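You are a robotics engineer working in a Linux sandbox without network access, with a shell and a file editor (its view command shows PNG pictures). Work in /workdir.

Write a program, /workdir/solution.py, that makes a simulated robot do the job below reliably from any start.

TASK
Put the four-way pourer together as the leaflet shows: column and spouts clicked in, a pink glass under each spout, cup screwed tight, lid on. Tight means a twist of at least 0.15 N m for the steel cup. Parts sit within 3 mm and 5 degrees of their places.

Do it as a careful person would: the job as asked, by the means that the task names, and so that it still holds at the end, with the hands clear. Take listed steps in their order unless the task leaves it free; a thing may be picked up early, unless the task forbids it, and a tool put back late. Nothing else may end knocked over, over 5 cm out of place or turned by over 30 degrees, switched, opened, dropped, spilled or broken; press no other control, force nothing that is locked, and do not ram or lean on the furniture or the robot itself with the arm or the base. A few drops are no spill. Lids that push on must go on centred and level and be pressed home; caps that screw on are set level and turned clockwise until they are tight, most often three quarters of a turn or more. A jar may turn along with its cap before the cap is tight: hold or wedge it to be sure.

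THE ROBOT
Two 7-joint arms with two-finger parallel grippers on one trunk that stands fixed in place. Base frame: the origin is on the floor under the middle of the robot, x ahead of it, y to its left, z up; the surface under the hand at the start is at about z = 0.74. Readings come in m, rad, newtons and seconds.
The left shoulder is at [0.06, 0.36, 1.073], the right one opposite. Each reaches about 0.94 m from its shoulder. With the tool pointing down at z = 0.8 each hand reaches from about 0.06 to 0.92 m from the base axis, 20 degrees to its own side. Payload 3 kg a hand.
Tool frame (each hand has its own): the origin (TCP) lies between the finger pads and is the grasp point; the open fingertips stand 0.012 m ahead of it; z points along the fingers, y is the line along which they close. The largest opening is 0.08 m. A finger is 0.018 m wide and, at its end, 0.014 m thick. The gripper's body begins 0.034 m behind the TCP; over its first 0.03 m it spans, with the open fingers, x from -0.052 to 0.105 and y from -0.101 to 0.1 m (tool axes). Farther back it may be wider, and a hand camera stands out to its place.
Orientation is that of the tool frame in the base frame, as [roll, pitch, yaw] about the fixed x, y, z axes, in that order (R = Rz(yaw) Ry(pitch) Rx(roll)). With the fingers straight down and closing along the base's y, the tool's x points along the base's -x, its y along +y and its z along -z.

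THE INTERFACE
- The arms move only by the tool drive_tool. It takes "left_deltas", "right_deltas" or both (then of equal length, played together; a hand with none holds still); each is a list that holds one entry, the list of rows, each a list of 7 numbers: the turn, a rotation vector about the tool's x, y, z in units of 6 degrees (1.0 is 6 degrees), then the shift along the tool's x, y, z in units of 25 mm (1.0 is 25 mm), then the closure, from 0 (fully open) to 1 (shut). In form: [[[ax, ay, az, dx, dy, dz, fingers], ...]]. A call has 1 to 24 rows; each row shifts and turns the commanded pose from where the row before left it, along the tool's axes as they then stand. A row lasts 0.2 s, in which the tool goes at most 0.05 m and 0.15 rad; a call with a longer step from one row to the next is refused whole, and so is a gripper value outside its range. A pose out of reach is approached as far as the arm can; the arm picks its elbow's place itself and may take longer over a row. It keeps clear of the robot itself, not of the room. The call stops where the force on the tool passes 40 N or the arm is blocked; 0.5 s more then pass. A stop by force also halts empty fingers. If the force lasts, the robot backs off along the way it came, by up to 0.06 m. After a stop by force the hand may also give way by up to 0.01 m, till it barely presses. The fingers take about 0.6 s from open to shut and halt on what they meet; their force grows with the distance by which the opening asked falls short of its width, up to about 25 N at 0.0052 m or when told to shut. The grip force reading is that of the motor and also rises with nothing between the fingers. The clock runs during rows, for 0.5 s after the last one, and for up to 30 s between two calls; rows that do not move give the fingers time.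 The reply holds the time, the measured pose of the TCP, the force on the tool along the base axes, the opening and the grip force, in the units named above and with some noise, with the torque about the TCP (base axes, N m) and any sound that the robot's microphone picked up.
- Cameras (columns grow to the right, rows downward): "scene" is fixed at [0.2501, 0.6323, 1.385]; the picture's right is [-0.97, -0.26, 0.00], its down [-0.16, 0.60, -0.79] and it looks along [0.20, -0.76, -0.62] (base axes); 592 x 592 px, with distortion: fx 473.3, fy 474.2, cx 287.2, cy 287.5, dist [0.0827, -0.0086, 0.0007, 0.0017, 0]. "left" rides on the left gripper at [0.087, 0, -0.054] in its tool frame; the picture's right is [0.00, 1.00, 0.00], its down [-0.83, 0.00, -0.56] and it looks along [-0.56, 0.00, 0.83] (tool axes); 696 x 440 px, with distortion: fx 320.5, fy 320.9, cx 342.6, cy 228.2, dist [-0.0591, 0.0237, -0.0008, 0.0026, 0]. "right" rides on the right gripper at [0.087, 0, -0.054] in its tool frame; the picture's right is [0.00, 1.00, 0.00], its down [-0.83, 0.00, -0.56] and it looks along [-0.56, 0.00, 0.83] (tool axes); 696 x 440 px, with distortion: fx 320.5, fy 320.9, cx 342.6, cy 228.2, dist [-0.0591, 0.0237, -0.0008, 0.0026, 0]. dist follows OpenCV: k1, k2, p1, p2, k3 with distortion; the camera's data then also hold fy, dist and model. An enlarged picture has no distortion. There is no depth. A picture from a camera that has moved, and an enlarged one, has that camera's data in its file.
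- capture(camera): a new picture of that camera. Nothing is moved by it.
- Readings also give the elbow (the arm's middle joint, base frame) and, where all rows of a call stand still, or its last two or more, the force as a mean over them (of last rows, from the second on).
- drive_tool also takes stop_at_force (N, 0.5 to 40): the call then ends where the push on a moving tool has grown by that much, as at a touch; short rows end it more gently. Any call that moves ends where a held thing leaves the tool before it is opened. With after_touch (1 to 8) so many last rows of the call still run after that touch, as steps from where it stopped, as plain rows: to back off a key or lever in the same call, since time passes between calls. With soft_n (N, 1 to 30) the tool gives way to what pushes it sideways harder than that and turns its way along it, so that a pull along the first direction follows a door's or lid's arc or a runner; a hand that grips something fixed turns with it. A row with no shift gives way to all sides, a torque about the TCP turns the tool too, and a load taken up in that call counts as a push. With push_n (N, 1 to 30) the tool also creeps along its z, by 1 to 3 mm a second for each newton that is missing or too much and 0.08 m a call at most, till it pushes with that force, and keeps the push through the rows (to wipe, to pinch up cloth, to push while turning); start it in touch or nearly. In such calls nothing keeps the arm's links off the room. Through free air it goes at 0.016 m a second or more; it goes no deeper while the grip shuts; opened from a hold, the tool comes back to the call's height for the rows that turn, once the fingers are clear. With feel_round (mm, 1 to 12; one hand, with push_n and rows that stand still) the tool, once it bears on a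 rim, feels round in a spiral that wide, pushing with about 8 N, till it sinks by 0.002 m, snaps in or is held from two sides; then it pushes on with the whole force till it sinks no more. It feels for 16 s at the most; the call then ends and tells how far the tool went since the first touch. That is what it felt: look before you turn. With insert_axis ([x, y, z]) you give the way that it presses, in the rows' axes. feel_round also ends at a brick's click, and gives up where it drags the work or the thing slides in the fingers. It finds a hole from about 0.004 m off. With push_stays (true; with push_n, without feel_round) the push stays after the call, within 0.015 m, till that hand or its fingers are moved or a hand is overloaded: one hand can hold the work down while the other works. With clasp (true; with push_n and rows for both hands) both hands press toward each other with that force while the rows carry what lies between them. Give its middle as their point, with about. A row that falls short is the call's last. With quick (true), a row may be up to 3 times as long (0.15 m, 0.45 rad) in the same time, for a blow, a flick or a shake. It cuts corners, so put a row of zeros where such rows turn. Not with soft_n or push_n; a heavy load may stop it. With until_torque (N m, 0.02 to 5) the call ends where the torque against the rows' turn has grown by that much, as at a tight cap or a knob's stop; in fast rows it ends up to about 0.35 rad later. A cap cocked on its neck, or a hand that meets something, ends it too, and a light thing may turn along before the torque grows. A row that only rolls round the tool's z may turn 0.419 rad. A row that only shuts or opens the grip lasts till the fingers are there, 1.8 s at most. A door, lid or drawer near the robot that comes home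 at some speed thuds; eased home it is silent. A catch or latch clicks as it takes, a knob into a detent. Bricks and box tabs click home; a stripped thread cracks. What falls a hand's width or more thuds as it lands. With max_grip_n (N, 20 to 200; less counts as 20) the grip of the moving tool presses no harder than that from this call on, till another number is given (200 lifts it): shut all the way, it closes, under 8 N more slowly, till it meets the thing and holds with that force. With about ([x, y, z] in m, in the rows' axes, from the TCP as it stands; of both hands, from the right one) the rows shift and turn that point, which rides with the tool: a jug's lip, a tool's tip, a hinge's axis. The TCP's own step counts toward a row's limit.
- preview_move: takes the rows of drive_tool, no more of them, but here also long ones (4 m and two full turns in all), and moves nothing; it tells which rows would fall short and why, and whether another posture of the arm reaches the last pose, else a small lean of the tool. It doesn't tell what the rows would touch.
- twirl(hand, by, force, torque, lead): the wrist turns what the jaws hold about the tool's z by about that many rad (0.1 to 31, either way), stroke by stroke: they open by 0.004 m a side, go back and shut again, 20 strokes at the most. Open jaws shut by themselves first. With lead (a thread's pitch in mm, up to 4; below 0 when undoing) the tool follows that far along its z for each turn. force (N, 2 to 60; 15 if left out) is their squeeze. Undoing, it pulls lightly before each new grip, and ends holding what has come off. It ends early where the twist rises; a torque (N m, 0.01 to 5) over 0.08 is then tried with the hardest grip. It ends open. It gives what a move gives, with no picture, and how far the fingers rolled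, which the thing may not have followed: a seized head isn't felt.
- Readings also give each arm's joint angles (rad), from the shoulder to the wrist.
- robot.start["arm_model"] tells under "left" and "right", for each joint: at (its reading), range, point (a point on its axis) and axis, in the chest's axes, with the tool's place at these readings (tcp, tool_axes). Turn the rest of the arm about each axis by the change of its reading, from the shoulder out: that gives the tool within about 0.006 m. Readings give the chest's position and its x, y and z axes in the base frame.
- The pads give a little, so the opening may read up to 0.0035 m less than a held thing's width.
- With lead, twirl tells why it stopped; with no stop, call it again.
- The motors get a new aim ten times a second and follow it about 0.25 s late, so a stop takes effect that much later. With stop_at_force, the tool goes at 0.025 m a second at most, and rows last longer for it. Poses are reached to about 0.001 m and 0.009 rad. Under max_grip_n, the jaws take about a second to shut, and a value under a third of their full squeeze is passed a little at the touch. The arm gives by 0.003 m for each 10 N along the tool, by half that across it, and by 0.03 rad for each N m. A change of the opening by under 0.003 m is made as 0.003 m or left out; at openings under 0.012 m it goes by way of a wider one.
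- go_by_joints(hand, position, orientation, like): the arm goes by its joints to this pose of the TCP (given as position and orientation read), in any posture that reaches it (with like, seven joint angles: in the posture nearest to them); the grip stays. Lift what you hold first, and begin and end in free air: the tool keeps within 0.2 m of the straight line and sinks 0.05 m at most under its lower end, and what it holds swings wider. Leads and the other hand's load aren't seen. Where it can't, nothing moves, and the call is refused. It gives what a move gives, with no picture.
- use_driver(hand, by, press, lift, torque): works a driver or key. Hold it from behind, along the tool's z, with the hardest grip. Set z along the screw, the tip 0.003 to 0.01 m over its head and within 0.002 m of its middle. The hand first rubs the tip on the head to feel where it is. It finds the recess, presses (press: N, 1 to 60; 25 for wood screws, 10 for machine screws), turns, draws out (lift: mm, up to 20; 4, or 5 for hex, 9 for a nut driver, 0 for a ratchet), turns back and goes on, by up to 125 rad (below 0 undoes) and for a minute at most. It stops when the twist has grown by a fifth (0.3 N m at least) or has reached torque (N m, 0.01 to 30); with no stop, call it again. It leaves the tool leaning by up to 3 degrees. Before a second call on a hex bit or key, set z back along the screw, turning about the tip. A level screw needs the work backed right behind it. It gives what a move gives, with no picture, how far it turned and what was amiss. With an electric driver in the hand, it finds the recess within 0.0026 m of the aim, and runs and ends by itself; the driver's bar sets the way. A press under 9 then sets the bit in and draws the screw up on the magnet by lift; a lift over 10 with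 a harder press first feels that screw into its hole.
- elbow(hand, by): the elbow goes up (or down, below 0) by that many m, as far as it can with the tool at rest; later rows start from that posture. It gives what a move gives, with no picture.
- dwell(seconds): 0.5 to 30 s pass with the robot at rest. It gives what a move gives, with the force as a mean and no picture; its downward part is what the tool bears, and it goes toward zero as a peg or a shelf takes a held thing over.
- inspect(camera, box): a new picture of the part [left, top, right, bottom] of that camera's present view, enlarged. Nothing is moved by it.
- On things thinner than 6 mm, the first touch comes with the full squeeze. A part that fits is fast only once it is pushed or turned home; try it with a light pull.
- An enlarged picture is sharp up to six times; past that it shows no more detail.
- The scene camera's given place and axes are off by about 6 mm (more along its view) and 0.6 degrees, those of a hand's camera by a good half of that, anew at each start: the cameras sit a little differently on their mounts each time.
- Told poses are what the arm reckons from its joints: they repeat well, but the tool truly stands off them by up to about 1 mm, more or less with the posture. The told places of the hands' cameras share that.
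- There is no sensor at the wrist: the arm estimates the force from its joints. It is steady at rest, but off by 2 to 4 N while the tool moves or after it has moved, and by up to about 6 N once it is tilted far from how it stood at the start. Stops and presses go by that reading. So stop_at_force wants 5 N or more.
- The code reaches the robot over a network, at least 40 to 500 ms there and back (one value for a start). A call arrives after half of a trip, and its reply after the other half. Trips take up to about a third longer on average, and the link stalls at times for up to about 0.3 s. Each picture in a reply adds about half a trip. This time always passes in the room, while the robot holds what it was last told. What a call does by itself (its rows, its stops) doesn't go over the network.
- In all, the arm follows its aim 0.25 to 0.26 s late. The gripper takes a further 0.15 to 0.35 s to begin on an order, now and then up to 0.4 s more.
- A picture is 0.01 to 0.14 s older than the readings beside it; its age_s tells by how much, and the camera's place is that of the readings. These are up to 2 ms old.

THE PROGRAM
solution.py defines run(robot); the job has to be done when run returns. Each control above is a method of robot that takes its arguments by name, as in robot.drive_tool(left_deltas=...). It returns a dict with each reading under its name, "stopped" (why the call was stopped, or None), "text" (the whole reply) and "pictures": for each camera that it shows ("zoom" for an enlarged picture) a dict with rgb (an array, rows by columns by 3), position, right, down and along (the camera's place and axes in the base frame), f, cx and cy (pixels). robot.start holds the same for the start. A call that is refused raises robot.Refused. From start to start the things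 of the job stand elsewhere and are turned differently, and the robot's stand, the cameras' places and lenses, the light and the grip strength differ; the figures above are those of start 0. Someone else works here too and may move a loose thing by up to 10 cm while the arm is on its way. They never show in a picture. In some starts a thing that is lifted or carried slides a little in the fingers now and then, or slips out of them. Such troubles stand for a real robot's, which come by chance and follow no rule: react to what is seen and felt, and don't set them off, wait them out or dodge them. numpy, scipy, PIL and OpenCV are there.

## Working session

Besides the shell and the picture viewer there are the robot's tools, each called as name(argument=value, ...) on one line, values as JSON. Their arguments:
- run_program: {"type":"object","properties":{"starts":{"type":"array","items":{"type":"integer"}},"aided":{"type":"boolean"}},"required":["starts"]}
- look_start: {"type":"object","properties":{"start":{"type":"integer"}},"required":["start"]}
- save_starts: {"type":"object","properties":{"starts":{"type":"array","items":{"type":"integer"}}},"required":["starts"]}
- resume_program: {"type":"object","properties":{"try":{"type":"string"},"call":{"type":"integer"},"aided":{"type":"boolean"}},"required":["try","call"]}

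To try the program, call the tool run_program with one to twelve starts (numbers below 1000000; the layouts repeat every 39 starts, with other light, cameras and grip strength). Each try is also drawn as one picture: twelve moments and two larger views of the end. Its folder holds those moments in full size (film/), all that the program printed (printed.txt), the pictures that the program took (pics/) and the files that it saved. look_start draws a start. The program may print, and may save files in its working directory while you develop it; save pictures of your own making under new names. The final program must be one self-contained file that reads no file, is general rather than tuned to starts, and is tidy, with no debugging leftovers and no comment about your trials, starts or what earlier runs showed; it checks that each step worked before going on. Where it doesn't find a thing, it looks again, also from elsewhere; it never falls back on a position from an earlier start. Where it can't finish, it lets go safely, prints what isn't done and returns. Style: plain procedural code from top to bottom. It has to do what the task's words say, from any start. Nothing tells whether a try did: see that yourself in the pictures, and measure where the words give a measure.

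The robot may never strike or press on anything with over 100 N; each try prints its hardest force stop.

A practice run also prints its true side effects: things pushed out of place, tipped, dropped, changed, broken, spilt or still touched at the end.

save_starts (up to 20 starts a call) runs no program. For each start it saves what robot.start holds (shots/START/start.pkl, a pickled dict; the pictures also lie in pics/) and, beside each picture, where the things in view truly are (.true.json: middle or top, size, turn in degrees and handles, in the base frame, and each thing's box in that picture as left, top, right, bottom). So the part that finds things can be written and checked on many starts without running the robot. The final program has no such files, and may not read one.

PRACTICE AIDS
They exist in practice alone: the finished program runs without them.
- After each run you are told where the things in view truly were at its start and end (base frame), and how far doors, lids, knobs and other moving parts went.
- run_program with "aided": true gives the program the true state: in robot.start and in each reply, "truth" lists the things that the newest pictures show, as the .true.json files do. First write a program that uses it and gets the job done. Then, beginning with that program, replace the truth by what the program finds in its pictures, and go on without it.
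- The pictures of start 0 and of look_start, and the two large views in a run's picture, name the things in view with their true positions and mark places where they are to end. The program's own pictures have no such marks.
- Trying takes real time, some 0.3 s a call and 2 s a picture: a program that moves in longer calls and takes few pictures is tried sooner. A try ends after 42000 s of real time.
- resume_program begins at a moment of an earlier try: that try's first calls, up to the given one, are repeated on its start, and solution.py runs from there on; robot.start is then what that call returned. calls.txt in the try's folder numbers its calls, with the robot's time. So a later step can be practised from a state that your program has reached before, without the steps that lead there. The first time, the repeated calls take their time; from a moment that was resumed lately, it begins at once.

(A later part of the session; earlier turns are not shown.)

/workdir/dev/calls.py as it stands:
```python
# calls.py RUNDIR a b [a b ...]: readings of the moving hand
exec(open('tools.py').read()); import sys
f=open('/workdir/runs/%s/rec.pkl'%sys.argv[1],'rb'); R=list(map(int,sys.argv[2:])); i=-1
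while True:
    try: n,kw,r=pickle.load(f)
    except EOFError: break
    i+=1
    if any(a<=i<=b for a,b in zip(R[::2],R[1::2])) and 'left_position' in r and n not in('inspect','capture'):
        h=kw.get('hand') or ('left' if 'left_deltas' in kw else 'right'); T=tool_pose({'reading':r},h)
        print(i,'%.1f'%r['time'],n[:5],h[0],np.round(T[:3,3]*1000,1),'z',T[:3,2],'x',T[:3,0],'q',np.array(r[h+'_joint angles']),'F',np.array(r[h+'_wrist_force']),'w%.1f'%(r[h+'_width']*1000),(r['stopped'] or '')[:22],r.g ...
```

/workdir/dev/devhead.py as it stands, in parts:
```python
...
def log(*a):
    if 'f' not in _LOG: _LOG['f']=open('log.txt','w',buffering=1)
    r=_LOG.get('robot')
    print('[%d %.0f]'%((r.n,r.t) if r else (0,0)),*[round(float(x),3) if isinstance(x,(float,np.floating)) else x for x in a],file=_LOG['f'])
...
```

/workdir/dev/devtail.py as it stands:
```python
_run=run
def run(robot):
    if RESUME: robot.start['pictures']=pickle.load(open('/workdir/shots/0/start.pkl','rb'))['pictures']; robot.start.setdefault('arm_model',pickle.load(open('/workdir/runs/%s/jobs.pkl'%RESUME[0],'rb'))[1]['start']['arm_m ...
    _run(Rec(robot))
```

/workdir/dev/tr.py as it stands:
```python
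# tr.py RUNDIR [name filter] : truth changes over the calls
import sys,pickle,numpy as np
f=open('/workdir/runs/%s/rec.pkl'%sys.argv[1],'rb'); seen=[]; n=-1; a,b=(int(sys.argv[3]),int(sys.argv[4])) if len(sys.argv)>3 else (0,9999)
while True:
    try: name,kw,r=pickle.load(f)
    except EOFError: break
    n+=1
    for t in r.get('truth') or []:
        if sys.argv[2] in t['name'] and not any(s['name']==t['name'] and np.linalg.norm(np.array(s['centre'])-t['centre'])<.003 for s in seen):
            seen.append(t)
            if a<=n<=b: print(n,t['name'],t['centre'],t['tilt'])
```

View /workdir/runs/034_start111/pics/376_zoom.png

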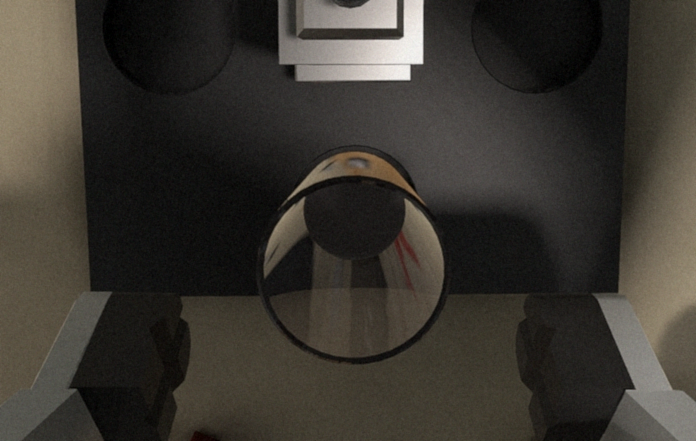

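```bash
cd /workdir/dev && python - <<'E'
import glob,re,numpy as np,collections
H=collections.Counter(); odd=[]
for d in sorted(glob.glob('/workdir/runs/0[23]*_start*')):
    try: L=open(d+'/log.txt').read()
    except: continue
    for m in re.finditer(r'\[(\d+) \d+\] search glass 0 \[(.*)\]',L):
        v=[int(x) for x in m[2].split(',') if x.strip()]
        for x in v:
            H[x//5*5]+=1
            if 52<=x<=77: odd.append((d[14:],int(m[1]),x))
print(sorted(H.items())); print(odd)
E
```

```text
[(15, 96), (20, 230), (25, 321), (30, 623), (35, 476), (40, 379), (45, 227), (50, 58), (55, 19), (60, 15), (65, 12), (70, 5), (75, 26), (80, 40), (85, 63), (90, 72), (95, 142), (100, 241), (105, 417), (110, 435), (115, 425), (120, 340), (125, 232), (130, 103), (135, 31), (140, 3)]
[('021_start5', 57, 52), ('023_start10', 336, 60), ('023_start10', 380, 65), ('023_start10', 419, 63), ('023_start10', 496, 68), ('023_start10', 530, 63), ('023_start10', 571, 60), ('023_start10', 608, 64), ('023_start15', 238, 52), ('023_start15', 238, 58), ('023_start7', 134, 61), ('023_start7', 283, 53), ('023_start7', 340, 68), ('023_start8', 57, 52), ('023_start9', 678, 71), ('024_start10', 37, 59), ('024_start10', 267, 52), ('024_start10', 363, 53), ('025_start16', 579, 58), ('025_start16', 639, 67), ('025_start16', 639, 56), ('025_start16', 695, 57), ('025_start16', 751, 52), ('025_start16', 751, 52), ('025_start16', 794, 58), ('025_start16', 794, 52), ('025_start17', 314, 52), ('025_start17', 383, 55), ('025_start17', 383, 55), ('025_start17', 423, 53), ('025_start17', 468, 56), ('025_start17', 468, 53), ('025_start17', 506, 55), ('025_start17', 586, 63), ('025_start17', 586, 61), ('025_start17', 656, 59), ('025_start18', 58, 53), ('025_start18', 260, 69), ('025_start18', 353, 63), ('025_start18',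 449, 58), ('025_start18', 449, 57), ('025_start18', 449, 66), ('025_start18', 570, 67), ('025_start18', 570, 62), ('025_start18', 617, 59), ('025_start18', 617, 55), ('025_start18', 617, 75), ('025_start18', 660, 54), ('025_start19', 58, 77), ('025_start19', 108, 76), ('025_start19', 108, 55), ('025_start19', 163, 67), ('025_start19', 229, 71), ('025_start19', 229, 53), ('025_start19', 277, 52), ('025_start19', 277, 73), ('025_start19', 319, 60), ('025_start19', 361, 62), ('025_start19', 515, 76), ('025_start19', 515, 54), ('025_start19', 563, 76), ('025_start20', 364, 53), ('026_start23', 59, 56), ('026_start28', 390, 55), ('026_start29', 58, 55), ('026_start29', 58, 77), ('029_start30', 56, 77), ('029_start31', 58, 75), ('029_start31', 58, 52), ('029_start31', 334, 73), ('029_start32', 57, 68), ('029_start32', 57, 52), ('029_start33', 59, 77), ('029_start34', 311, 60), ('032_start40', 55, 76), ('032_start58', 58, 69), ('032_start58', 85, 76), ('033_start80', 280, 65), ('033_start86', 297, 69), ('033_start92', 52, 54), ('034_start105', 54, 54), ('034_start111', 52, 75), ('034_start111', 446, 60), ('034_start111', 446, 74), ('034_start111', 446, 63), ('034_start111', 477, 53)]
```

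```bash
cd /workdir/dev && grep -n -B14 -A6 "wasn't between" ../runs/034_start93/log.txt | cut -c1-200
```

```text
38-[70 127]   lifted 0.024 29.3
39-[70 127]  PUT column foot tilt 0 [ 0.64 -0.2   0.76]
40-[75 131]     refit column 0.58 [ 0.04 -0.24 -0.   -0.96 -0.23  1.58] 0.831
41-[75 131]   inhand [-0.03 -0.24 -0.    0.96 -0.17 -1.58] 0.831 ERR [-0.1  0.3  1.3] tilt 1/0
42-[75 131]   seen foot [ 0.    0.   -0.05 -0.16  0.25  0.27] 0.834 ERR [ 0.4 -0.2  0.9] tilt 0/0
43-[77 137]    > drive_tool stopped in row 15 (right hand): the force on the tool changed by as much as was asked; the commanded pose now lies on the row's line, as far along as the tool got
44-[77 137]   down [ 0.09  0.05 -0.01  0.06  0.16  1.68] [-0.2, -1.0, -1.2]
45-[78 141]    > drive_tool heard: snap
46-[78 141]     force [-3.0, -1.7, 14.3]
47-[79 142]   pressed [-0.09 -0.07 -0.12 -0.47 -0.38  0.18] True
48-[81 144] --- cpu 25
49-[81 144] PICK spout right 19.302 lean 90 tilt 1 0.018 [ 0.59 -0.06  0.75] to table
50-[86 155] examine spout [ 0.59 -0.06  0.75] [0.   0.   0.04 0.95 0.8  0.  ] [0.83 0.51 0.51 0.33 0.31] ERR [0.5 0.6 0.5] tilt 91/91 
51-[90 162] width 0.0
52:[90 162] TROUBLE the spout wasn't between the fingers
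53-[90 162] --- cpu 30
54-[107 192] glimpse foot None 0.656
55-[107 192] glimpse cross None 0.766
56-[107 192] glimpse lid None 0.622
57-[107 192] glimpse glass None 0.556
58-[107 192] glimpse glass None 0.636
```

```bash
cd /workdir/dev && python calls.py 034_start93 82 92; python tr.py 034_start93 spout 0 110
```

```text
82 148.8 drive r [ 638.3 -202.5  901.1] z [-0. -0. -1.] x [-1.   -0.06  0.  ] q [ 0.17  0.38  0.1   2.03 -0.06  0.74  0.25] F [ 1.7 -2.7 -2. ] w79.9   
83 149.9 drive r [ 637.9 -201.8  941.8] z [-0.  0. -1.] x [-1.   -0.06  0.  ] q [ 0.16  0.31  0.11  2.01 -0.04  0.83  0.24] F [ 1.3 -2.1 -1.7] w79.9   
84 153.3 go_by r [584.3 -63.9 936.2] z [ 0.01 -0.01 -1.  ] x [ 0.62 -0.79  0.02] q [ 0.18  0.34  0.35  2.   -0.18  0.83 -1.6 ] F [ 0.2 -1.4 -0.6] w79.9   
85 154.7 drive r [584.8 -62.6 817.5] z [ 0.01 -0.01 -1.  ] x [ 0.62 -0.79  0.02] q [ 0.23  0.57  0.29  2.   -0.3   0.61 -1.51] F [ 1.8 -0.5  0.5] w79.9   
87 157.5 drive r [583.9 -62.8 817.5] z [ 0.01 -0.02 -1.  ] x [ 0.62 -0.79  0.02] q [ 0.23  0.57  0.28  2.01 -0.3   0.6  -1.51] F [ 1.8 -0.7  0.4] w30.2   
88 158.5 go_by r [585.1 -62.  786.4] z [ 0.01 -0.02 -1.  ] x [ 0.62 -0.79  0.02] q [ 0.25  0.64  0.26  1.99 -0.34  0.55 -1.49] F [ 1.3 -1.5 -0.9] w30.2   
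89 160.4 drive r [585.3 -62.7 757.3] z [ 0.01 -0.01 -1.  ] x [ 0.62 -0.79  0.01] q [ 0.26  0.71  0.24  1.96 -0.35  0.52 -1.48] F [ 0.3 -2.3 -0.5] w30.2   
90 161.6 drive r [585.3 -62.6 757.4] z [ 0.01 -0.01 -1.  ] x [ 0.62 -0.78  0.01] q [ 0.26  0.71  0.24  1.96 -0.35  0.52 -1.49] F [ 0.4 -2.1 -0.8] w0.0   
91 162.9 drive r [585.2 -62.6 757.5] z [ 0.01 -0.01 -1.  ] x [ 0.62 -0.78  0.01] q [ 0.26  0.71  0.24  1.96 -0.35  0.52 -1.49] F [ 0.3 -2.1 -0.8] w11.9   
92 165.9 drive r [584.4 -63.  817.4] z [ 0.01 -0.01 -1.  ] x [ 0.62 -0.78  0.01] q [ 0.22  0.57  0.3   2.   -0.31  0.61 -1.52] F [ 0.8 -1.6 -1.4] w11.9   
0 spout [0.483, -0.134, 0.749] 91
0 spout [0.406, -0.084, 0.749] 91
0 spout [0.591, -0.071, 0.749] 91
0 spout [0.708, -0.052, 0.749] 91
88 spout [0.649, -0.019, 0.749] 91
```

```bash
cd /workdir/dev && cat build.sh && wc -c tweak.py && ./build.sh final && python lint.py; awk 'length>120' ../solution.py; wc -l ../solution.py; grep -n 'log(\|open(\|pickle\|truth' ../solution.py; cp -r src src_ok4
```

```text
#!/bin/bash
# build.sh            -> development build with logging ; build.sh RUN CALL -> resume build ; build.sh final -> clean build
cd /workdir/dev
if [ "$1" = final ]; then cat src/*.py | grep -v '^\s*log(' > ../solution.py
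else (cat src/*.py devhead.py; [ -n "$1" ] && echo "RESUME=('$1',$2)"; cat tweak.py devtail.py) > ../solution.py; fi
python -m py_compile ../solution.py && wc -l ../solution.py
0 tweak.py
1631 ../solution.py
UNDEFINED retire trouble
UNDEFINED run trouble
unused {'run'}
blank 0
1631 ../solution.py
940:    light = np.log(cv2.GaussianBlur(view["rgb"].astype(np.float32), (0, 0), 2) + 8)
```

run_program(starts=[200,201,202,203,204,205,206,207,208,209,210,211])

```text
start 200: the program ran to its end; ended at 933 s after 488 calls; force stops 0; side effects: none; picture: runs/035_start200/film.png
truly, at the start (base frame, m): pourer foot middle [0.395, -0.122, 0.761], turned 176.0 degrees; red cross piece middle [0.572, 0.171, 0.746], turned 58.0 degrees; pink shot glass middle [0.39, 0.015, 0.772], turned -90.0 degrees; pink shot glass middle [0.34, -0.285, 0.772], turned -32.0 degrees; pink shot glass middle [0.609, -0.405, 0.772], turned -4.0 degrees; pink shot glass middle [0.646, -0.238, 0.772], turned -105.0 degrees; red lid middle [0.442, -0.387, 0.754], turned 113.0 degrees; square column middle [0.443, 0.186, 0.801], turned -90.0 degrees; spout middle [0.301, 0.168, 0.749], turned 88.0 degrees; spout middle [0.536, -0.038, 0.749], turned -147.0 degrees; spout middle [0.444, 0.325, 0.749], turned 100.0 degrees; spout middle [0.348, 0.073, 0.749], turned -67.0 degrees; steel cup middle [0.609, -0.133, 0.768], turned -88.0 degrees; pourer leaflet middle [0.824, 0.118, 0.873], turned -79.0 degrees; shot glass middle [0.803, -0.254, 0.772], turned 90.0 degrees
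truly, at the end (base frame, m): pourer foot middle [0.395, -0.122, 0.761], turned 176.0 degrees; red cross piece middle [0.395, -0.122, 0.856], turned 86.0 degrees; pink shot glass middle [0.456, -0.127, 0.786], turned -27.0 degrees; pink shot glass middle [0.399, -0.062, 0.786], turned 53.0 degrees; pink shot glass middle [0.335, -0.118, 0.786], turned 150.0 degrees; pink shot glass middle [0.391, -0.181, 0.786], turned -132.0 degrees; red lid middle [0.396, -0.122, 0.938], turned 159.0 degrees; square column middle [0.395, -0.122, 0.818], turned 175.0 degrees; spout middle [0.391, -0.182, 0.861], turned 83.0 degrees; spout middle [0.4, -0.062, 0.861], turned 54.0 degrees; spout middle [0.455, -0.127, 0.861], turned 117.0 degrees; spout middle [0.336, -0.118, 0.861], turned -40.0 degrees; steel cup middle [0.395, -0.122, 0.897], turned -121.0 degrees
The pourer is done.

start 201: the program ran to its end; ended at 924 s after 510 calls; force stops 0; side effects: none; picture: runs/035_start201/film.png
truly, at the start (base frame, m): pourer foot middle [0.61, -0.109, 0.761], turned -155.0 degrees; red cross piece middle [0.672, 0.112, 0.746], turned 92.0 degrees; pink shot glass middle [0.578, -0.476, 0.772], turned 75.0 degrees; pink shot glass middle [0.414, -0.075, 0.772], turned -180.0 degrees; pink shot glass middle [0.581, -0.406, 0.772], turned 85.0 degrees; pink shot glass middle [0.436, -0.269, 0.772], turned 83.0 degrees; red lid middle [0.588, -0.281, 0.754], turned 178.0 degrees; square column middle [0.493, 0.136, 0.801], turned -90.0 degrees; spout middle [0.377, 0.202, 0.749], turned -100.0 degrees; spout middle [0.558, 0.142, 0.749], turned 176.0 degrees; spout middle [0.459, 0.269, 0.749], turned 107.0 degrees; spout middle [0.39, 0.284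, 0.749], turned 69.0 degrees; steel cup middle [0.455, -0.39, 0.768], turned -80.0 degrees; pourer leaflet middle [0.896, 0.006, 0.873], turned -89.0 degrees
truly, at the end (base frame, m): pourer foot middle [0.61, -0.109, 0.761], turned -155.0 degrees; red cross piece middle [0.61, -0.109, 0.856], turned 115.0 degrees; pink shot glass middle [0.636, -0.163, 0.786], turned -56.0 degrees; pink shot glass middle [0.555, -0.134, 0.786], turned 137.0 degrees; pink shot glass middle [0.665, -0.084, 0.786], turned 41.0 degrees; pink shot glass middle [0.585, -0.053, 0.786], turned 174.0 degrees; red lid middle [0.61, -0.109, 0.938], turned 111.0 degrees; square column middle [0.61, -0.109, 0.818], turned -155.0 degrees; spout middle [0.556, -0.134, 0.861], turned -88.0 degrees; spout middle [0.585, -0.054, 0.861], turned -28.0 degrees; spout middle [0.665, -0.084, 0.861], turned -29.0 degrees; spout middle [0.635, -0.163, 0.861], turned -169.0 degrees; steel cup middle [0.61, -0.109, 0.897], turned -106.0 degrees
Trouble: the glass isn't where it was
The pourer is done.

start 202: the program ran to its end; ended at 909 s after 469 calls; force stops 0; side effects: none; picture: runs/035_start202/film.png
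truly, at the start (base frame, m): pourer foot middle [0.672, -0.171, 0.761], turned 89.0 degrees; red cross piece middle [0.758, 0.235, 0.746], turned -167.0 degrees; pink shot glass middle [0.512, -0.148, 0.772], turned 159.0 degrees; pink shot glass middle [0.512, -0.409, 0.772], turned 30.0 degrees; pink shot glass middle [0.488, 0.007, 0.772], turned 160.0 degrees; pink shot glass middle [0.819, -0.149, 0.772], turned -72.0 degrees; red lid middle [0.838, -0.345, 0.754], turned 167.0 degrees; square column middle [0.593, 0.186, 0.801], turned -90.0 degrees; spout middle [0.788, 0.099, 0.749], turned 148.0 degrees; spout middle [0.673, 0.082, 0.749], turned -144.0 degrees; spout middle [0.49, 0.285, 0.749], turned 37.0 degrees; spout middle [0.728, 0.006, 0.749], turned -13.0 degrees; steel cup middle [0.75, -0.386, 0.768], turned -86.0 degrees
truly, at the end (base frame, m): pourer foot middle [0.672, -0.171, 0.761], turned 89.0 degrees; red cross piece middle [0.672, -0.171, 0.856], turned 178.0 degrees; pink shot glass middle [0.672, -0.231, 0.786], turned -113.0 degrees; pink shot glass middle [0.674, -0.111, 0.786], turned -174.0 degrees; pink shot glass middle [0.613, -0.17, 0.786], turned -134.0 degrees; pink shot glass middle [0.732, -0.172, 0.786], turned -29.0 degrees; red lid middle [0.673, -0.171, 0.938], turned 168.0 degrees; square column middle [0.672, -0.171, 0.818], turned 179.0 degrees; spout middle [0.732, -0.173, 0.861], turned -149.0 degrees; spout middle [0.612, -0.169, 0.861], turned -174.0 degrees; spout middle [0.674, -0.111, 0.861], turned 7.0 degrees; spout middle [0.67, -0.231, 0.861], turned -128.0 degrees; steel cup middle [0.672, -0.171, 0.897], turned -162.0 degrees
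The pourer is done.

start 203: the program ran to its end; ended at 1274 s after 578 calls; force stops 0; side effects: none; picture: runs/035_start203/film.png
truly, at the start (base frame, m): pourer foot middle [0.531, -0.08, 0.761], turned -86.0 degrees; red cross piece middle [0.523, 0.212, 0.746], turned -8.0 degrees; pink shot glass middle [0.335, -0.14, 0.772], turned -78.0 degrees; pink shot glass middle [0.366, -0.413, 0.772], turned -12.0 degrees; pink shot glass middle [0.284, -0.431, 0.772], turned 143.0 degrees; pink shot glass middle [0.298, -0.216, 0.772], turned -156.0 degrees; red lid middle [0.516, -0.43, 0.754], turned 65.0 degrees; square column middle [0.393, 0.186, 0.801], turned -90.0 degrees; spout middle [0.272, 0.288, 0.749], turned -175.0 degrees; spout middle [0.39, -0.034, 0.749], turned 145.0 degrees; spout middle [0.323, 0.293, 0.749], turned -160.0 degrees; spout middle [0.303, -0.059, 0.749], turned -116.0 degrees; steel cup middle [0.512, -0.276, 0.768], turned -161.0 degrees; pourer leaflet middle [0.792, 0.117, 0.873], turned -89.0 degrees
truly, at the end (base frame, m): pourer foot middle [0.532, -0.08, 0.761], turned -86.0 degrees; red cross piece middle [0.531, -0.08, 0.856], turned 4.0 degrees; pink shot glass middle [0.593, -0.077, 0.786], turned -6.0 degrees; pink shot glass middle [0.472, -0.086, 0.786], turned 34.0 degrees; pink shot glass middle [0.527, -0.021, 0.786], turned -168.0 degrees; pink shot glass middle [0.536, -0.14, 0.786], turned 95.0 degrees; red lid middle [0.532, -0.08, 0.938], turned -64.0 degrees; square column middle [0.532, -0.08, 0.818], turned -176.0 degrees; spout middle [0.471, -0.084, 0.861], turned 131.0 degrees; spout middle [0.535, -0.14, 0.861], turned -145.0 degrees; spout middle [0.591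, -0.076, 0.861], turned 175.0 degrees; spout middle [0.527, -0.02, 0.861], turned -97.0 degrees; steel cup middle [0.532, -0.08, 0.897], turned -176.0 degrees
Trouble: the glass slipped out of the fingers
Trouble: the glass can't be taken where it seems to be
Trouble: the glass can't be taken where it seems to be
The pourer is done.

start 204: the program ran to its end; ended at 974 s after 490 calls; force stops 0; side effects: none; picture: runs/035_start204/film.png
truly, at the start (base frame, m): pourer foot middle [0.593, -0.054, 0.761], turned 54.0 degrees; red cross piece middle [0.693, 0.166, 0.746], turned -90.0 degrees; pink shot glass middle [0.478, -0.307, 0.772], turned 170.0 degrees; pink shot glass middle [0.785, -0.279, 0.772], turned 30.0 degrees; pink shot glass middle [0.48, -0.412, 0.772], turned -55.0 degrees; pink shot glass middle [0.76, -0.397, 0.772], turned 71.0 degrees; red lid middle [0.554, -0.231, 0.754], turned -174.0 degrees; square column middle [0.543, 0.186, 0.801], turned -90.0 degrees; spout middle [0.584, 0.126, 0.749], turned -173.0 degrees; spout middle [0.477, 0.319, 0.749], turned -162.0 degrees; spout middle [0.58, 0.325, 0.749], turned -159.0 degrees; spout middle [0.742, 0.283, 0.749], turned 111.0 degrees; steel cup middle [0.637, -0.321, 0.768], turned -18.0 degrees; pourer leaflet middle [0.915, 0.099, 0.873], turned -94.0 degrees; shot glass middle [0.903, -0.316, 0.772], turned 127.0 degrees; shot glass middle [0.903, -0.254, 0.772], turned 90.0 degrees
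truly, at the end (base frame, m): pourer foot middle [0.593, -0.054, 0.761], turned 54.0 degrees; red cross piece middle [0.593, -0.054, 0.856], turned -126.0 degrees; pink shot glass middle [0.545, -0.018, 0.786], turned -25.0 degrees; pink shot glass middle [0.558, -0.101, 0.786], turned 105.0 degrees; pink shot glass middle [0.629, -0.005, 0.786], turned 22.0 degrees; pink shot glass middle [0.641, -0.09, 0.786], turned -124.0 degrees; red lid middle [0.593, -0.054, 0.938], turned -164.0 degrees; square column middle [0.593, -0.054, 0.818], turned -126.0 degrees; spout middle [0.545, -0.018, 0.861], turned 136.0 degrees; spout middle [0.558, -0.102, 0.861], turned 22.0 degrees; spout middle [0.629, -0.005, 0.861], turned -23.0 degrees; spout middle [0.642, -0.089, 0.861], turned 157.0 degrees; steel cup middle [0.593, -0.054, 0.897], turned -69.0 degrees
Trouble: the spout isn't where it was
The pourer is done.

start 205: the program ran to its end; ended at 834 s after 393 calls; force stops 2, the hardest at 53 N; side effects: pourer glass0 broken; pressed on wallx- with the arm or base; picture: runs/035_start205/film.png
truly, at the start (base frame, m): pourer foot middle [0.469, -0.156, 0.761], turned 0.0 degrees; red cross piece middle [0.591, 0.075, 0.746], turned -75.0 degrees; pink shot glass middle [0.416, -0.346, 0.772], turned -148.0 degrees; pink shot glass middle [0.596, -0.406, 0.772], turned 19.0 degrees; pink shot glass middle [0.711, -0.33, 0.772], turned 131.0 degrees; pink shot glass middle [0.403, -0.425, 0.772], turned -69.0 degrees; red lid middle [0.503, -0.391, 0.754], turned 170.0 degrees; square column middle [0.443, 0.136, 0.801], turned -90.0 degrees; spout middle [0.323, 0.164, 0.749], turned 179.0 degrees; spout middle [0.377, -0.008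, 0.749], turned -165.0 degrees; spout middle [0.323, -0.206, 0.749], turned -111.0 degrees; spout middle [0.429, -0.004, 0.749], turned 124.0 degrees; steel cup middle [0.64, -0.11, 0.768], turned -69.0 degrees; pourer leaflet middle [0.837, 0.023, 0.873], turned -84.0 degrees
truly, at the end (base frame, m): pourer foot middle [0.47, -0.155, 0.761], turned 0.0 degrees; red cross piece middle [0.591, 0.075, 0.746], turned -75.0 degrees; pink shot glass middle [-8.29, 2.22, -59.981], turned 58.0 degrees; pink shot glass middle [0.596, -0.406, 0.772], turned 19.0 degrees; pink shot glass middle [0.711, -0.33, 0.772], turned 131.0 degrees; pink shot glass middle [0.419, -0.421, 0.772], turned -55.0 degrees; red lid middle [0.503, -0.391, 0.754], turned 170.0 degrees; square column middle [0.47, -0.155, 0.818], turned -180.0 degrees; spout middle [0.378, 0.113, 0.765], turned -99.0 degrees; spout middle [0.378, 0.204, 0.765], turned 123.0 degrees; spout middle [0.379, 0.067, 0.765], turned -36.0 degrees; spout middle [0.379, 0.159, 0.765], turned 9.0 degrees; steel cup middle [0.662, -0.063, 0.775], turned -113.0 degrees
Trouble: the spout slipped out of the fingers
Trouble: the glass slipped out of the fingers
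Trouble: the right arm was stopped: stopped (right hand): the force on the tool passed its limit at 53 N (the readings are from after the stop); the commanded pose is now the measured one
Trouble: the right arm was stopped: stopped (right hand): the force on the tool passed its limit at 47 N (the readings are from after the stop); the commanded pose is now the measured one
Trouble: the right arm finds no clear way
Trouble: the right arm finds no clear way
Trouble: the glass slipped out of the fingers
Trouble: not found: glass
Trouble: not found: glass
Trouble: not found: glass
Trouble: not found: glass
Not done, still to be fitted: glass, cross, cup, spout, lid

start 206: the program ran to its end; ended at 833 s after 449 calls; force stops 0; side effects: none; picture: runs/035_start206/film.png
truly, at the start (base frame, m): pourer foot middle [0.49, -0.063, 0.761], turned -55.0 degrees; red cross piece middle [0.602, 0.254, 0.746], turned -91.0 degrees; pink shot glass middle [0.369, -0.237, 0.772], turned 114.0 degrees; pink shot glass middle [0.568, -0.268, 0.772], turned 44.0 degrees; pink shot glass middle [0.677, -0.239, 0.772], turned -145.0 degrees; pink shot glass middle [0.481, -0.24, 0.772], turned -168.0 degrees; red lid middle [0.712, -0.349, 0.754], turned -131.0 degrees; square column middle [0.443, 0.186, 0.801], turned -90.0 degrees; spout middle [0.429, 0.316, 0.749], turned 96.0 degrees; spout middle [0.501, 0.166, 0.749], turned 80.0 degrees; spout middle [0.317, 0.254, 0.749], turned 165.0 degrees; spout middle [0.321, 0.08, 0.749], turned 95.0 degrees; steel cup middle [0.456, -0.442, 0.768], turned -83.0 degrees; pourer leaflet middle [0.832, 0.085, 0.873], turned -97.0 degrees
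truly, at the end (base frame, m): pourer foot middle [0.491, -0.063, 0.761], turned -56.0 degrees; red cross piece middle [0.49, -0.063, 0.856], turned -146.0 degrees; pink shot glass middle [0.525, -0.112, 0.786], turned 13.0 degrees; pink shot glass middle [0.541, -0.028, 0.786], turned -34.0 degrees; pink shot glass middle [0.456, -0.015, 0.786], turned -156.0 degrees; pink shot glass middle [0.441, -0.098, 0.786], turned 137.0 degrees; red lid middle [0.491, -0.063, 0.938], turned -96.0 degrees; square column middle [0.491, -0.063, 0.818], turned -146.0 degrees; spout middle [0.456, -0.014, 0.861], turned 72.0 degrees; spout middle [0.524, -0.113, 0.861], turned 138.0 degrees; spout middle [0.54, -0.029, 0.861], turned -132.0 degrees; spout middle [0.441, -0.097, 0.861], turned -137.0 degrees; steel cup middle [0.491, -0.063, 0.897], turned -131.0 degrees
Trouble: the cross slipped out of the fingers
The pourer is done.

start 207: the program ran to its end; ended at 1101 s after 495 calls; force stops 0; side effects: none; picture: runs/035_start207/film.png
truly, at the start (base frame, m): pourer foot middle [0.661, -0.065, 0.761], turned 90.0 degrees; red cross piece middle [0.642, 0.2, 0.746], turned 93.0 degrees; pink shot glass middle [0.414, -0.142, 0.772], turned 4.0 degrees; pink shot glass middle [0.397, -0.024, 0.772], turned 136.0 degrees; pink shot glass middle [0.429, -0.403, 0.772], turned 124.0 degrees; pink shot glass middle [0.705, -0.346, 0.772], turned -58.0 degrees; red lid middle [0.449, -0.255, 0.754], turned 40.0 degrees; square column middle [0.493, 0.186, 0.801], turned -90.0 degrees; spout middle [0.479, -0.012, 0.749], turned -36.0 degrees; spout middle [0.695, 0.087, 0.749], turned 159.0 degrees; spout middle [0.624, 0.08, 0.749],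 turned -106.0 degrees; spout middle [0.491, -0.082, 0.749], turned -136.0 degrees; steel cup middle [0.583, -0.263, 0.768], turned -89.0 degrees
truly, at the end (base frame, m): pourer foot middle [0.661, -0.065, 0.761], turned 90.0 degrees; red cross piece middle [0.661, -0.065, 0.856], turned 90.0 degrees; pink shot glass middle [0.602, -0.065, 0.786], turned -132.0 degrees; pink shot glass middle [0.722, -0.065, 0.786], turned 90.0 degrees; pink shot glass middle [0.661, -0.125, 0.786], turned 10.0 degrees; pink shot glass middle [0.661, -0.003, 0.786], turned 6.0 degrees; red lid middle [0.661, -0.065, 0.938], turned 43.0 degrees; square column middle [0.661, -0.065, 0.818], turned 180.0 degrees; spout middle [0.66, -0.125, 0.861], turned -98.0 degrees; spout middle [0.661, -0.005, 0.861], turned -104.0 degrees; spout middle [0.601, -0.064, 0.861], turned -37.0 degrees; spout middle [0.721, -0.065, 0.861], turned 25.0 degrees; steel cup middle [0.661, -0.065, 0.897], turned -71.0 degrees
The pourer is done.

start 208: the program ran to its end; ended at 1266 s after 566 calls; force stops 0; side effects: none; picture: runs/035_start208/film.png
truly, at the start (base frame, m): pourer foot middle [0.686, -0.106, 0.761], turned -176.0 degrees; red cross piece middle [0.705, 0.197, 0.746], turned -88.0 degrees; pink shot glass middle [0.686, -0.378, 0.772], turned -123.0 degrees; pink shot glass middle [0.524, -0.103, 0.772], turned -25.0 degrees; pink shot glass middle [0.434, -0.35, 0.772], turned 163.0 degrees; pink shot glass middle [0.687, -0.274, 0.772], turned 81.0 degrees; red lid middle [0.478, -0.439, 0.754], turned -152.0 degrees; square column middle [0.543, 0.186, 0.801], turned -90.0 degrees; spout middle [0.51, 0.021, 0.749], turned -128.0 degrees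; spout middle [0.543, 0.309, 0.749], turned 167.0 degrees; spout middle [0.588, 0.125, 0.749], turned 165.0 degrees; spout middle [0.534, -0.039, 0.749], turned 123.0 degrees; steel cup middle [0.48, -0.253, 0.768], turned 141.0 degrees
truly, at the end (base frame, m): pourer foot middle [0.686, -0.106, 0.761], turned -176.0 degrees; red cross piece middle [0.686, -0.106, 0.856], turned 5.0 degrees; pink shot glass middle [0.747, -0.1, 0.786], turned 96.0 degrees; pink shot glass middle [0.682, -0.046, 0.786], turned 1.0 degrees; pink shot glass middle [0.691, -0.165, 0.786], turned 79.0 degrees; pink shot glass middle [0.628, -0.111, 0.786], turned -128.0 degrees; red lid middle [0.686, -0.106, 0.938], turned -77.0 degrees; square column middle [0.686, -0.106, 0.818], turned -175.0 degrees; spout middle [0.626, -0.111, 0.861], turned -49.0 degrees; spout middle [0.681, -0.047, 0.861], turned 110.0 degrees; spout middle [0.746, -0.101, 0.861], turned -55.0 degrees; spout middle [0.691, -0.166, 0.861], turned 163.0 degrees; steel cup middle [0.686, -0.106, 0.897], turned -19.0 degrees
Trouble: the glass slipped out of the fingers
Trouble: the glass slipped out of the fingers
Trouble: the cross isn't where it was
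The pourer is done.

start 209: the program ran to its end; ended at 1015 s after 545 calls; force stops 0; side effects: none; picture: runs/035_start209/film.png
truly, at the start (base frame, m): pourer foot middle [0.393, -0.115, 0.761], turned -129.0 degrees; red cross piece middle [0.582, 0.137, 0.746], turned -94.0 degrees; pink shot glass middle [0.423, -0.513, 0.772], turned 178.0 degrees; pink shot glass middle [0.614, -0.507, 0.772], turned 174.0 degrees; pink shot glass middle [0.628, -0.367, 0.772], turned 34.0 degrees; pink shot glass middle [0.632, -0.158, 0.772], turned -93.0 degrees; red lid middle [0.402, -0.296, 0.754], turned 73.0 degrees; square column middle [0.393, 0.136, 0.801], turned -90.0 degrees; spout middle [0.295, 0.27, 0.749], turned 66.0 degrees; spout middle [0.494, 0.252, 0.749], turned 143.0 degrees; spout middle [0.39, 0.233, 0.749], turned 95.0 degrees; spout middle [0.621, -0.04, 0.749], turned 169.0 degrees; steel cup middle [0.318, -0.421, 0.767], turned -168.0 degrees; pourer leaflet middle [0.785, -0.04, 0.873], turned -88.0 degrees; shot glass middle [0.753, -0.304, 0.772], turned 90.0 degrees; shot glass middle [0.815, -0.304, 0.772], turned -122.0 degrees
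truly, at the end (base frame, m): pourer foot middle [0.393, -0.115, 0.761], turned -129.0 degrees; red cross piece middle [0.393, -0.115, 0.856], turned -39.0 degrees; pink shot glass middle [0.44, -0.152, 0.786], turned 72.0 degrees; pink shot glass middle [0.356, -0.161, 0.786], turned 112.0 degrees; pink shot glass middle [0.346, -0.078, 0.786], turned -140.0 degrees; pink shot glass middle [0.43, -0.069, 0.786], turned -87.0 degrees; red lid middle [0.393, -0.115, 0.938], turned -55.0 degrees; square column middle [0.393, -0.115, 0.818], turned -129.0 degrees; spout middle [0.355, -0.162, 0.861], turned 110.0 degrees; spout middle [0.43, -0.068, 0.861], turned -76.0 degrees; spout middle [0.44, -0.153, 0.861], turned 20.0 degrees; spout middle [0.346, -0.077, 0.861], turned 110.0 degrees; steel cup middle [0.393, -0.115, 0.897], turned 49.0 degrees
Trouble: not found: cup
Trouble: not found: cup
The pourer is done.

start 210: the program ran to its end; ended at 812 s after 457 calls; force stops 0; side effects: none; picture: runs/035_start210/film.png
truly, at the start (base frame, m): pourer foot middle [0.638, -0.202, 0.761], turned -87.0 degrees; red cross piece middle [0.662, 0.122, 0.746], turned -6.0 degrees; pink shot glass middle [0.386, -0.42, 0.772], turned -20.0 degrees; pink shot glass middle [0.427, -0.22, 0.772], turned -106.0 degrees; pink shot glass middle [0.397, -0.507, 0.772], turned 7.0 degrees; pink shot glass middle [0.54, -0.54, 0.772], turned 111.0 degrees; red lid middle [0.702, -0.39, 0.754], turned -121.0 degrees; square column middle [0.493, 0.086, 0.801], turned -90.0 degrees; spout middle [0.483, -0.134, 0.749], turned 156.0 degrees; spout middle [0.406, -0.084, 0.749], turned -170.0 degrees; spout middle [0.591, -0.071, 0.749],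 turned -150.0 degrees; spout middle [0.708, -0.052, 0.749], turned -169.0 degrees; steel cup middle [0.638, -0.501, 0.768], turned -80.0 degrees; pourer leaflet middle [0.898, -0.08, 0.873], turned -87.0 degrees; shot glass middle [0.853, -0.478, 0.772], turned 164.0 degrees; shot glass middle [0.853, -0.54, 0.772], turned -159.0 degrees
truly, at the end (base frame, m): pourer foot middle [0.638, -0.202, 0.761], turned -87.0 degrees; red cross piece middle [0.638, -0.202, 0.856], turned 3.0 degrees; pink shot glass middle [0.58, -0.205, 0.786], turned -175.0 degrees; pink shot glass middle [0.642, -0.262, 0.786], turned -149.0 degrees; pink shot glass middle [0.698, -0.199, 0.786], turned 77.0 degrees; pink shot glass middle [0.635, -0.143, 0.786], turned -46.0 degrees; red lid middle [0.638, -0.202, 0.938], turned -71.0 degrees; square column middle [0.638, -0.202, 0.818], turned -87.0 degrees; spout middle [0.578, -0.205, 0.861], turned 128.0 degrees; spout middle [0.698, -0.2, 0.861], turned 11.0 degrees; spout middle [0.636, -0.142, 0.861], turned 17.0 degrees; spout middle [0.641, -0.262, 0.861], turned -164.0 degrees; steel cup middle [0.638, -0.202, 0.897], turned -167.0 degrees
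The pourer is done.

start 211: the program ran to its end; ended at 986 s after 453 calls; force stops 0; side effects: none; picture: runs/035_start211/film.png
truly, at the start (base frame, m): pourer foot middle [0.616, -0.106, 0.761], turned -4.0 degrees; red cross piece middle [0.702, 0.16, 0.746], turned -178.0 degrees; pink shot glass middle [0.61, -0.483, 0.772], turned 126.0 degrees; pink shot glass middle [0.491, -0.443, 0.772], turned -40.0 degrees; pink shot glass middle [0.451, -0.185, 0.772], turned -11.0 degrees; pink shot glass middle [0.547, -0.27, 0.772], turned 13.0 degrees; red lid middle [0.616, -0.387, 0.754], turned -104.0 degrees; square column middle [0.493, 0.136, 0.801], turned -90.0 degrees; spout middle [0.657, 0.031, 0.749], turned -151.0 degrees; spout middle [0.374, 0.015, 0.749], turned -140.0 degrees; spout middle [0.458, -0.021, 0.749], turned -147.0 degrees; spout middle [0.405, 0.301, 0.749], turned 134.0 degrees; steel cup middle [0.661, -0.277, 0.768], turned -46.0 degrees; pourer leaflet middle [0.91, -0.042, 0.873], turned -87.0 degrees; shot glass middle [0.853, -0.304, 0.772], turned 90.0 degrees
truly, at the end (base frame, m): pourer foot middle [0.616, -0.105, 0.761], turned -4.0 degrees; red cross piece middle [0.617, -0.106, 0.856], turned 176.0 degrees; pink shot glass middle [0.677, -0.108, 0.786], turned -126.0 degrees; pink shot glass middle [0.621, -0.044, 0.786], turned 46.0 degrees; pink shot glass middle [0.557, -0.101, 0.786], turned -128.0 degrees; pink shot glass middle [0.614, -0.164, 0.786], turned -59.0 degrees; red lid middle [0.616, -0.105, 0.938], turned -61.0 degrees; square column middle [0.616, -0.105, 0.818], turned 176.0 degrees; spout middle [0.677, -0.11, 0.861], turned -104.0 degrees; spout middle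 [0.621, -0.046, 0.861], turned -125.0 degrees; spout middle [0.612, -0.165, 0.861], turned 99.0 degrees; spout middle [0.557, -0.101, 0.861], turned -132.0 degrees; steel cup middle [0.616, -0.105, 0.897], turned 90.0 degrees
The pourer is done.
```

```bash
cd /workdir/dev && cp ../solution.py final_035.py; wc -l ../runs/035_start205/calls.txt; grep -n -i 'stop\|refus' ../runs/035_start205/calls.txt | head; ls ../runs/035_start205 ../runs/035_start205/film
```

```text
392 ../runs/035_start205/calls.txt
../runs/035_start205:
calls.txt
film
film.png
pics
printed.txt
solution.py

../runs/035_start205/film:
00_0s.png
01_44s.png
02_69s.png
03_112s.png
04_141s.png
05_202s.png
06_253s.png
07_356s.png
08_445s.png
09_615s.png
10_720s.png
11_834s.png
```

View /workdir/runs/035_start205/film.png

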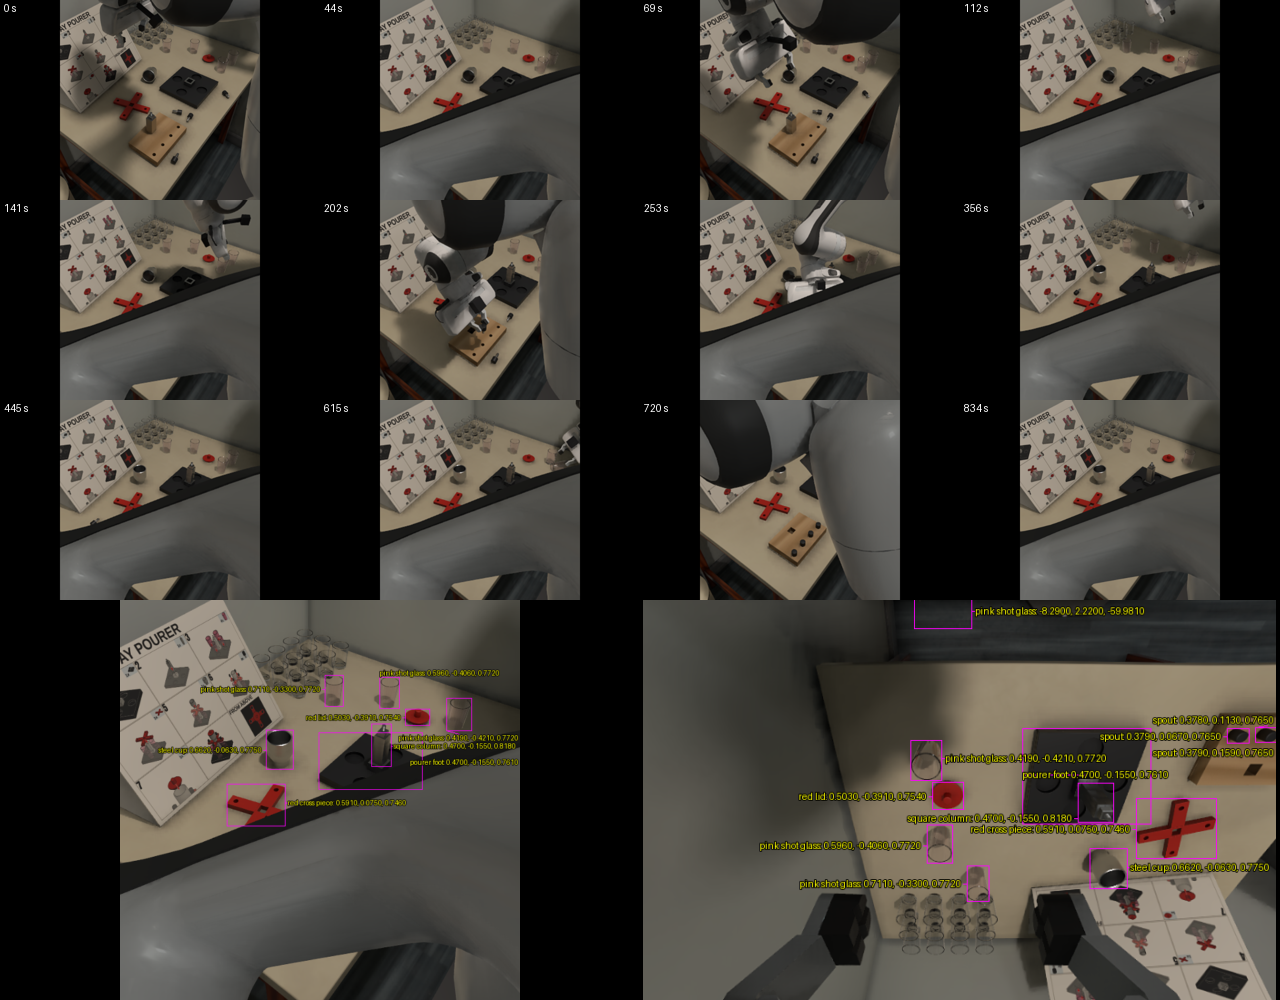

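```bash
cd /workdir/dev && ./build.sh && sed -n '225,300p' ../runs/035_start205/calls.txt | awk '{printf "%s:%s %s | ",$1,$2,substr($4,1,5)} END{print ""}'
```

```text
1720 ../solution.py
225:450.8 go_by | 226:452.4 drive | 227:452.8 inspe | 228:454.9 drive | 229:456.1 go_by | 230:458.2 drive | 231:459.6 drive | 232:461.5 drive | 233:462.9 drive | 234:467.5 go_by | 235:468.9 drive | 236:469.3 captu | 237:469.9 inspe | 238:471.6 go_by | 239:475.4 drive | 240:476.8 drive | 241:478.5 drive | 242:478.9 inspe | 243:481.0 drive | 244:482.5 drive | 245:486.1 go_by | 246:487.7 drive | 247:488.1 inspe | 248:490.2 drive | 249:491.4 go_by | 250:493.6 drive | 251:495.1 drive | 252:496.9 drive | 253:498.4 drive | 254:502.4 go_by | 255:506.3 go_by | 256:507.5 drive | 257:507.9 captu | 258:508.5 inspe | 259:510.2 go_by | 260:513.9 drive | 261:515.1 drive | 262:516.9 drive | 263:517.2 inspe | 264:519.5 drive | 265:522.3 go_by | 266:523.7 drive | 267:526.4 go_by | 268:527.8 drive | 269:528.2 inspe | 270:529.9 drive | 271:531.1 go_by | 272:533.2 drive | 273:535.2 drive | 274:537.2 drive | 275:538.7 drive | 276:540.0 drive | 277:543.2 drive | 278:544.6 drive | 279:547.1 go_by | 280:550.1 go_by | 281:550.5 captu | 282:553.5 go_by | 283:553.8 captu | 284:557.7 go_by | 285:561.1 go_by | 286:561.5 captu | 287:564.5 go_by | 288:565.0 captu | 289:567.2 go_by | 290:567.5 captu | 291:570.1 go_by | 292:570.5 captu | 293:577.3 go_by | 294:577.7 inspe | 295:583.0 drive | 296:586.6 go_by | 297:586.9 inspe | 298:589.3 drive | 299:590.8 go_by | 300:592.1 drive | 
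```

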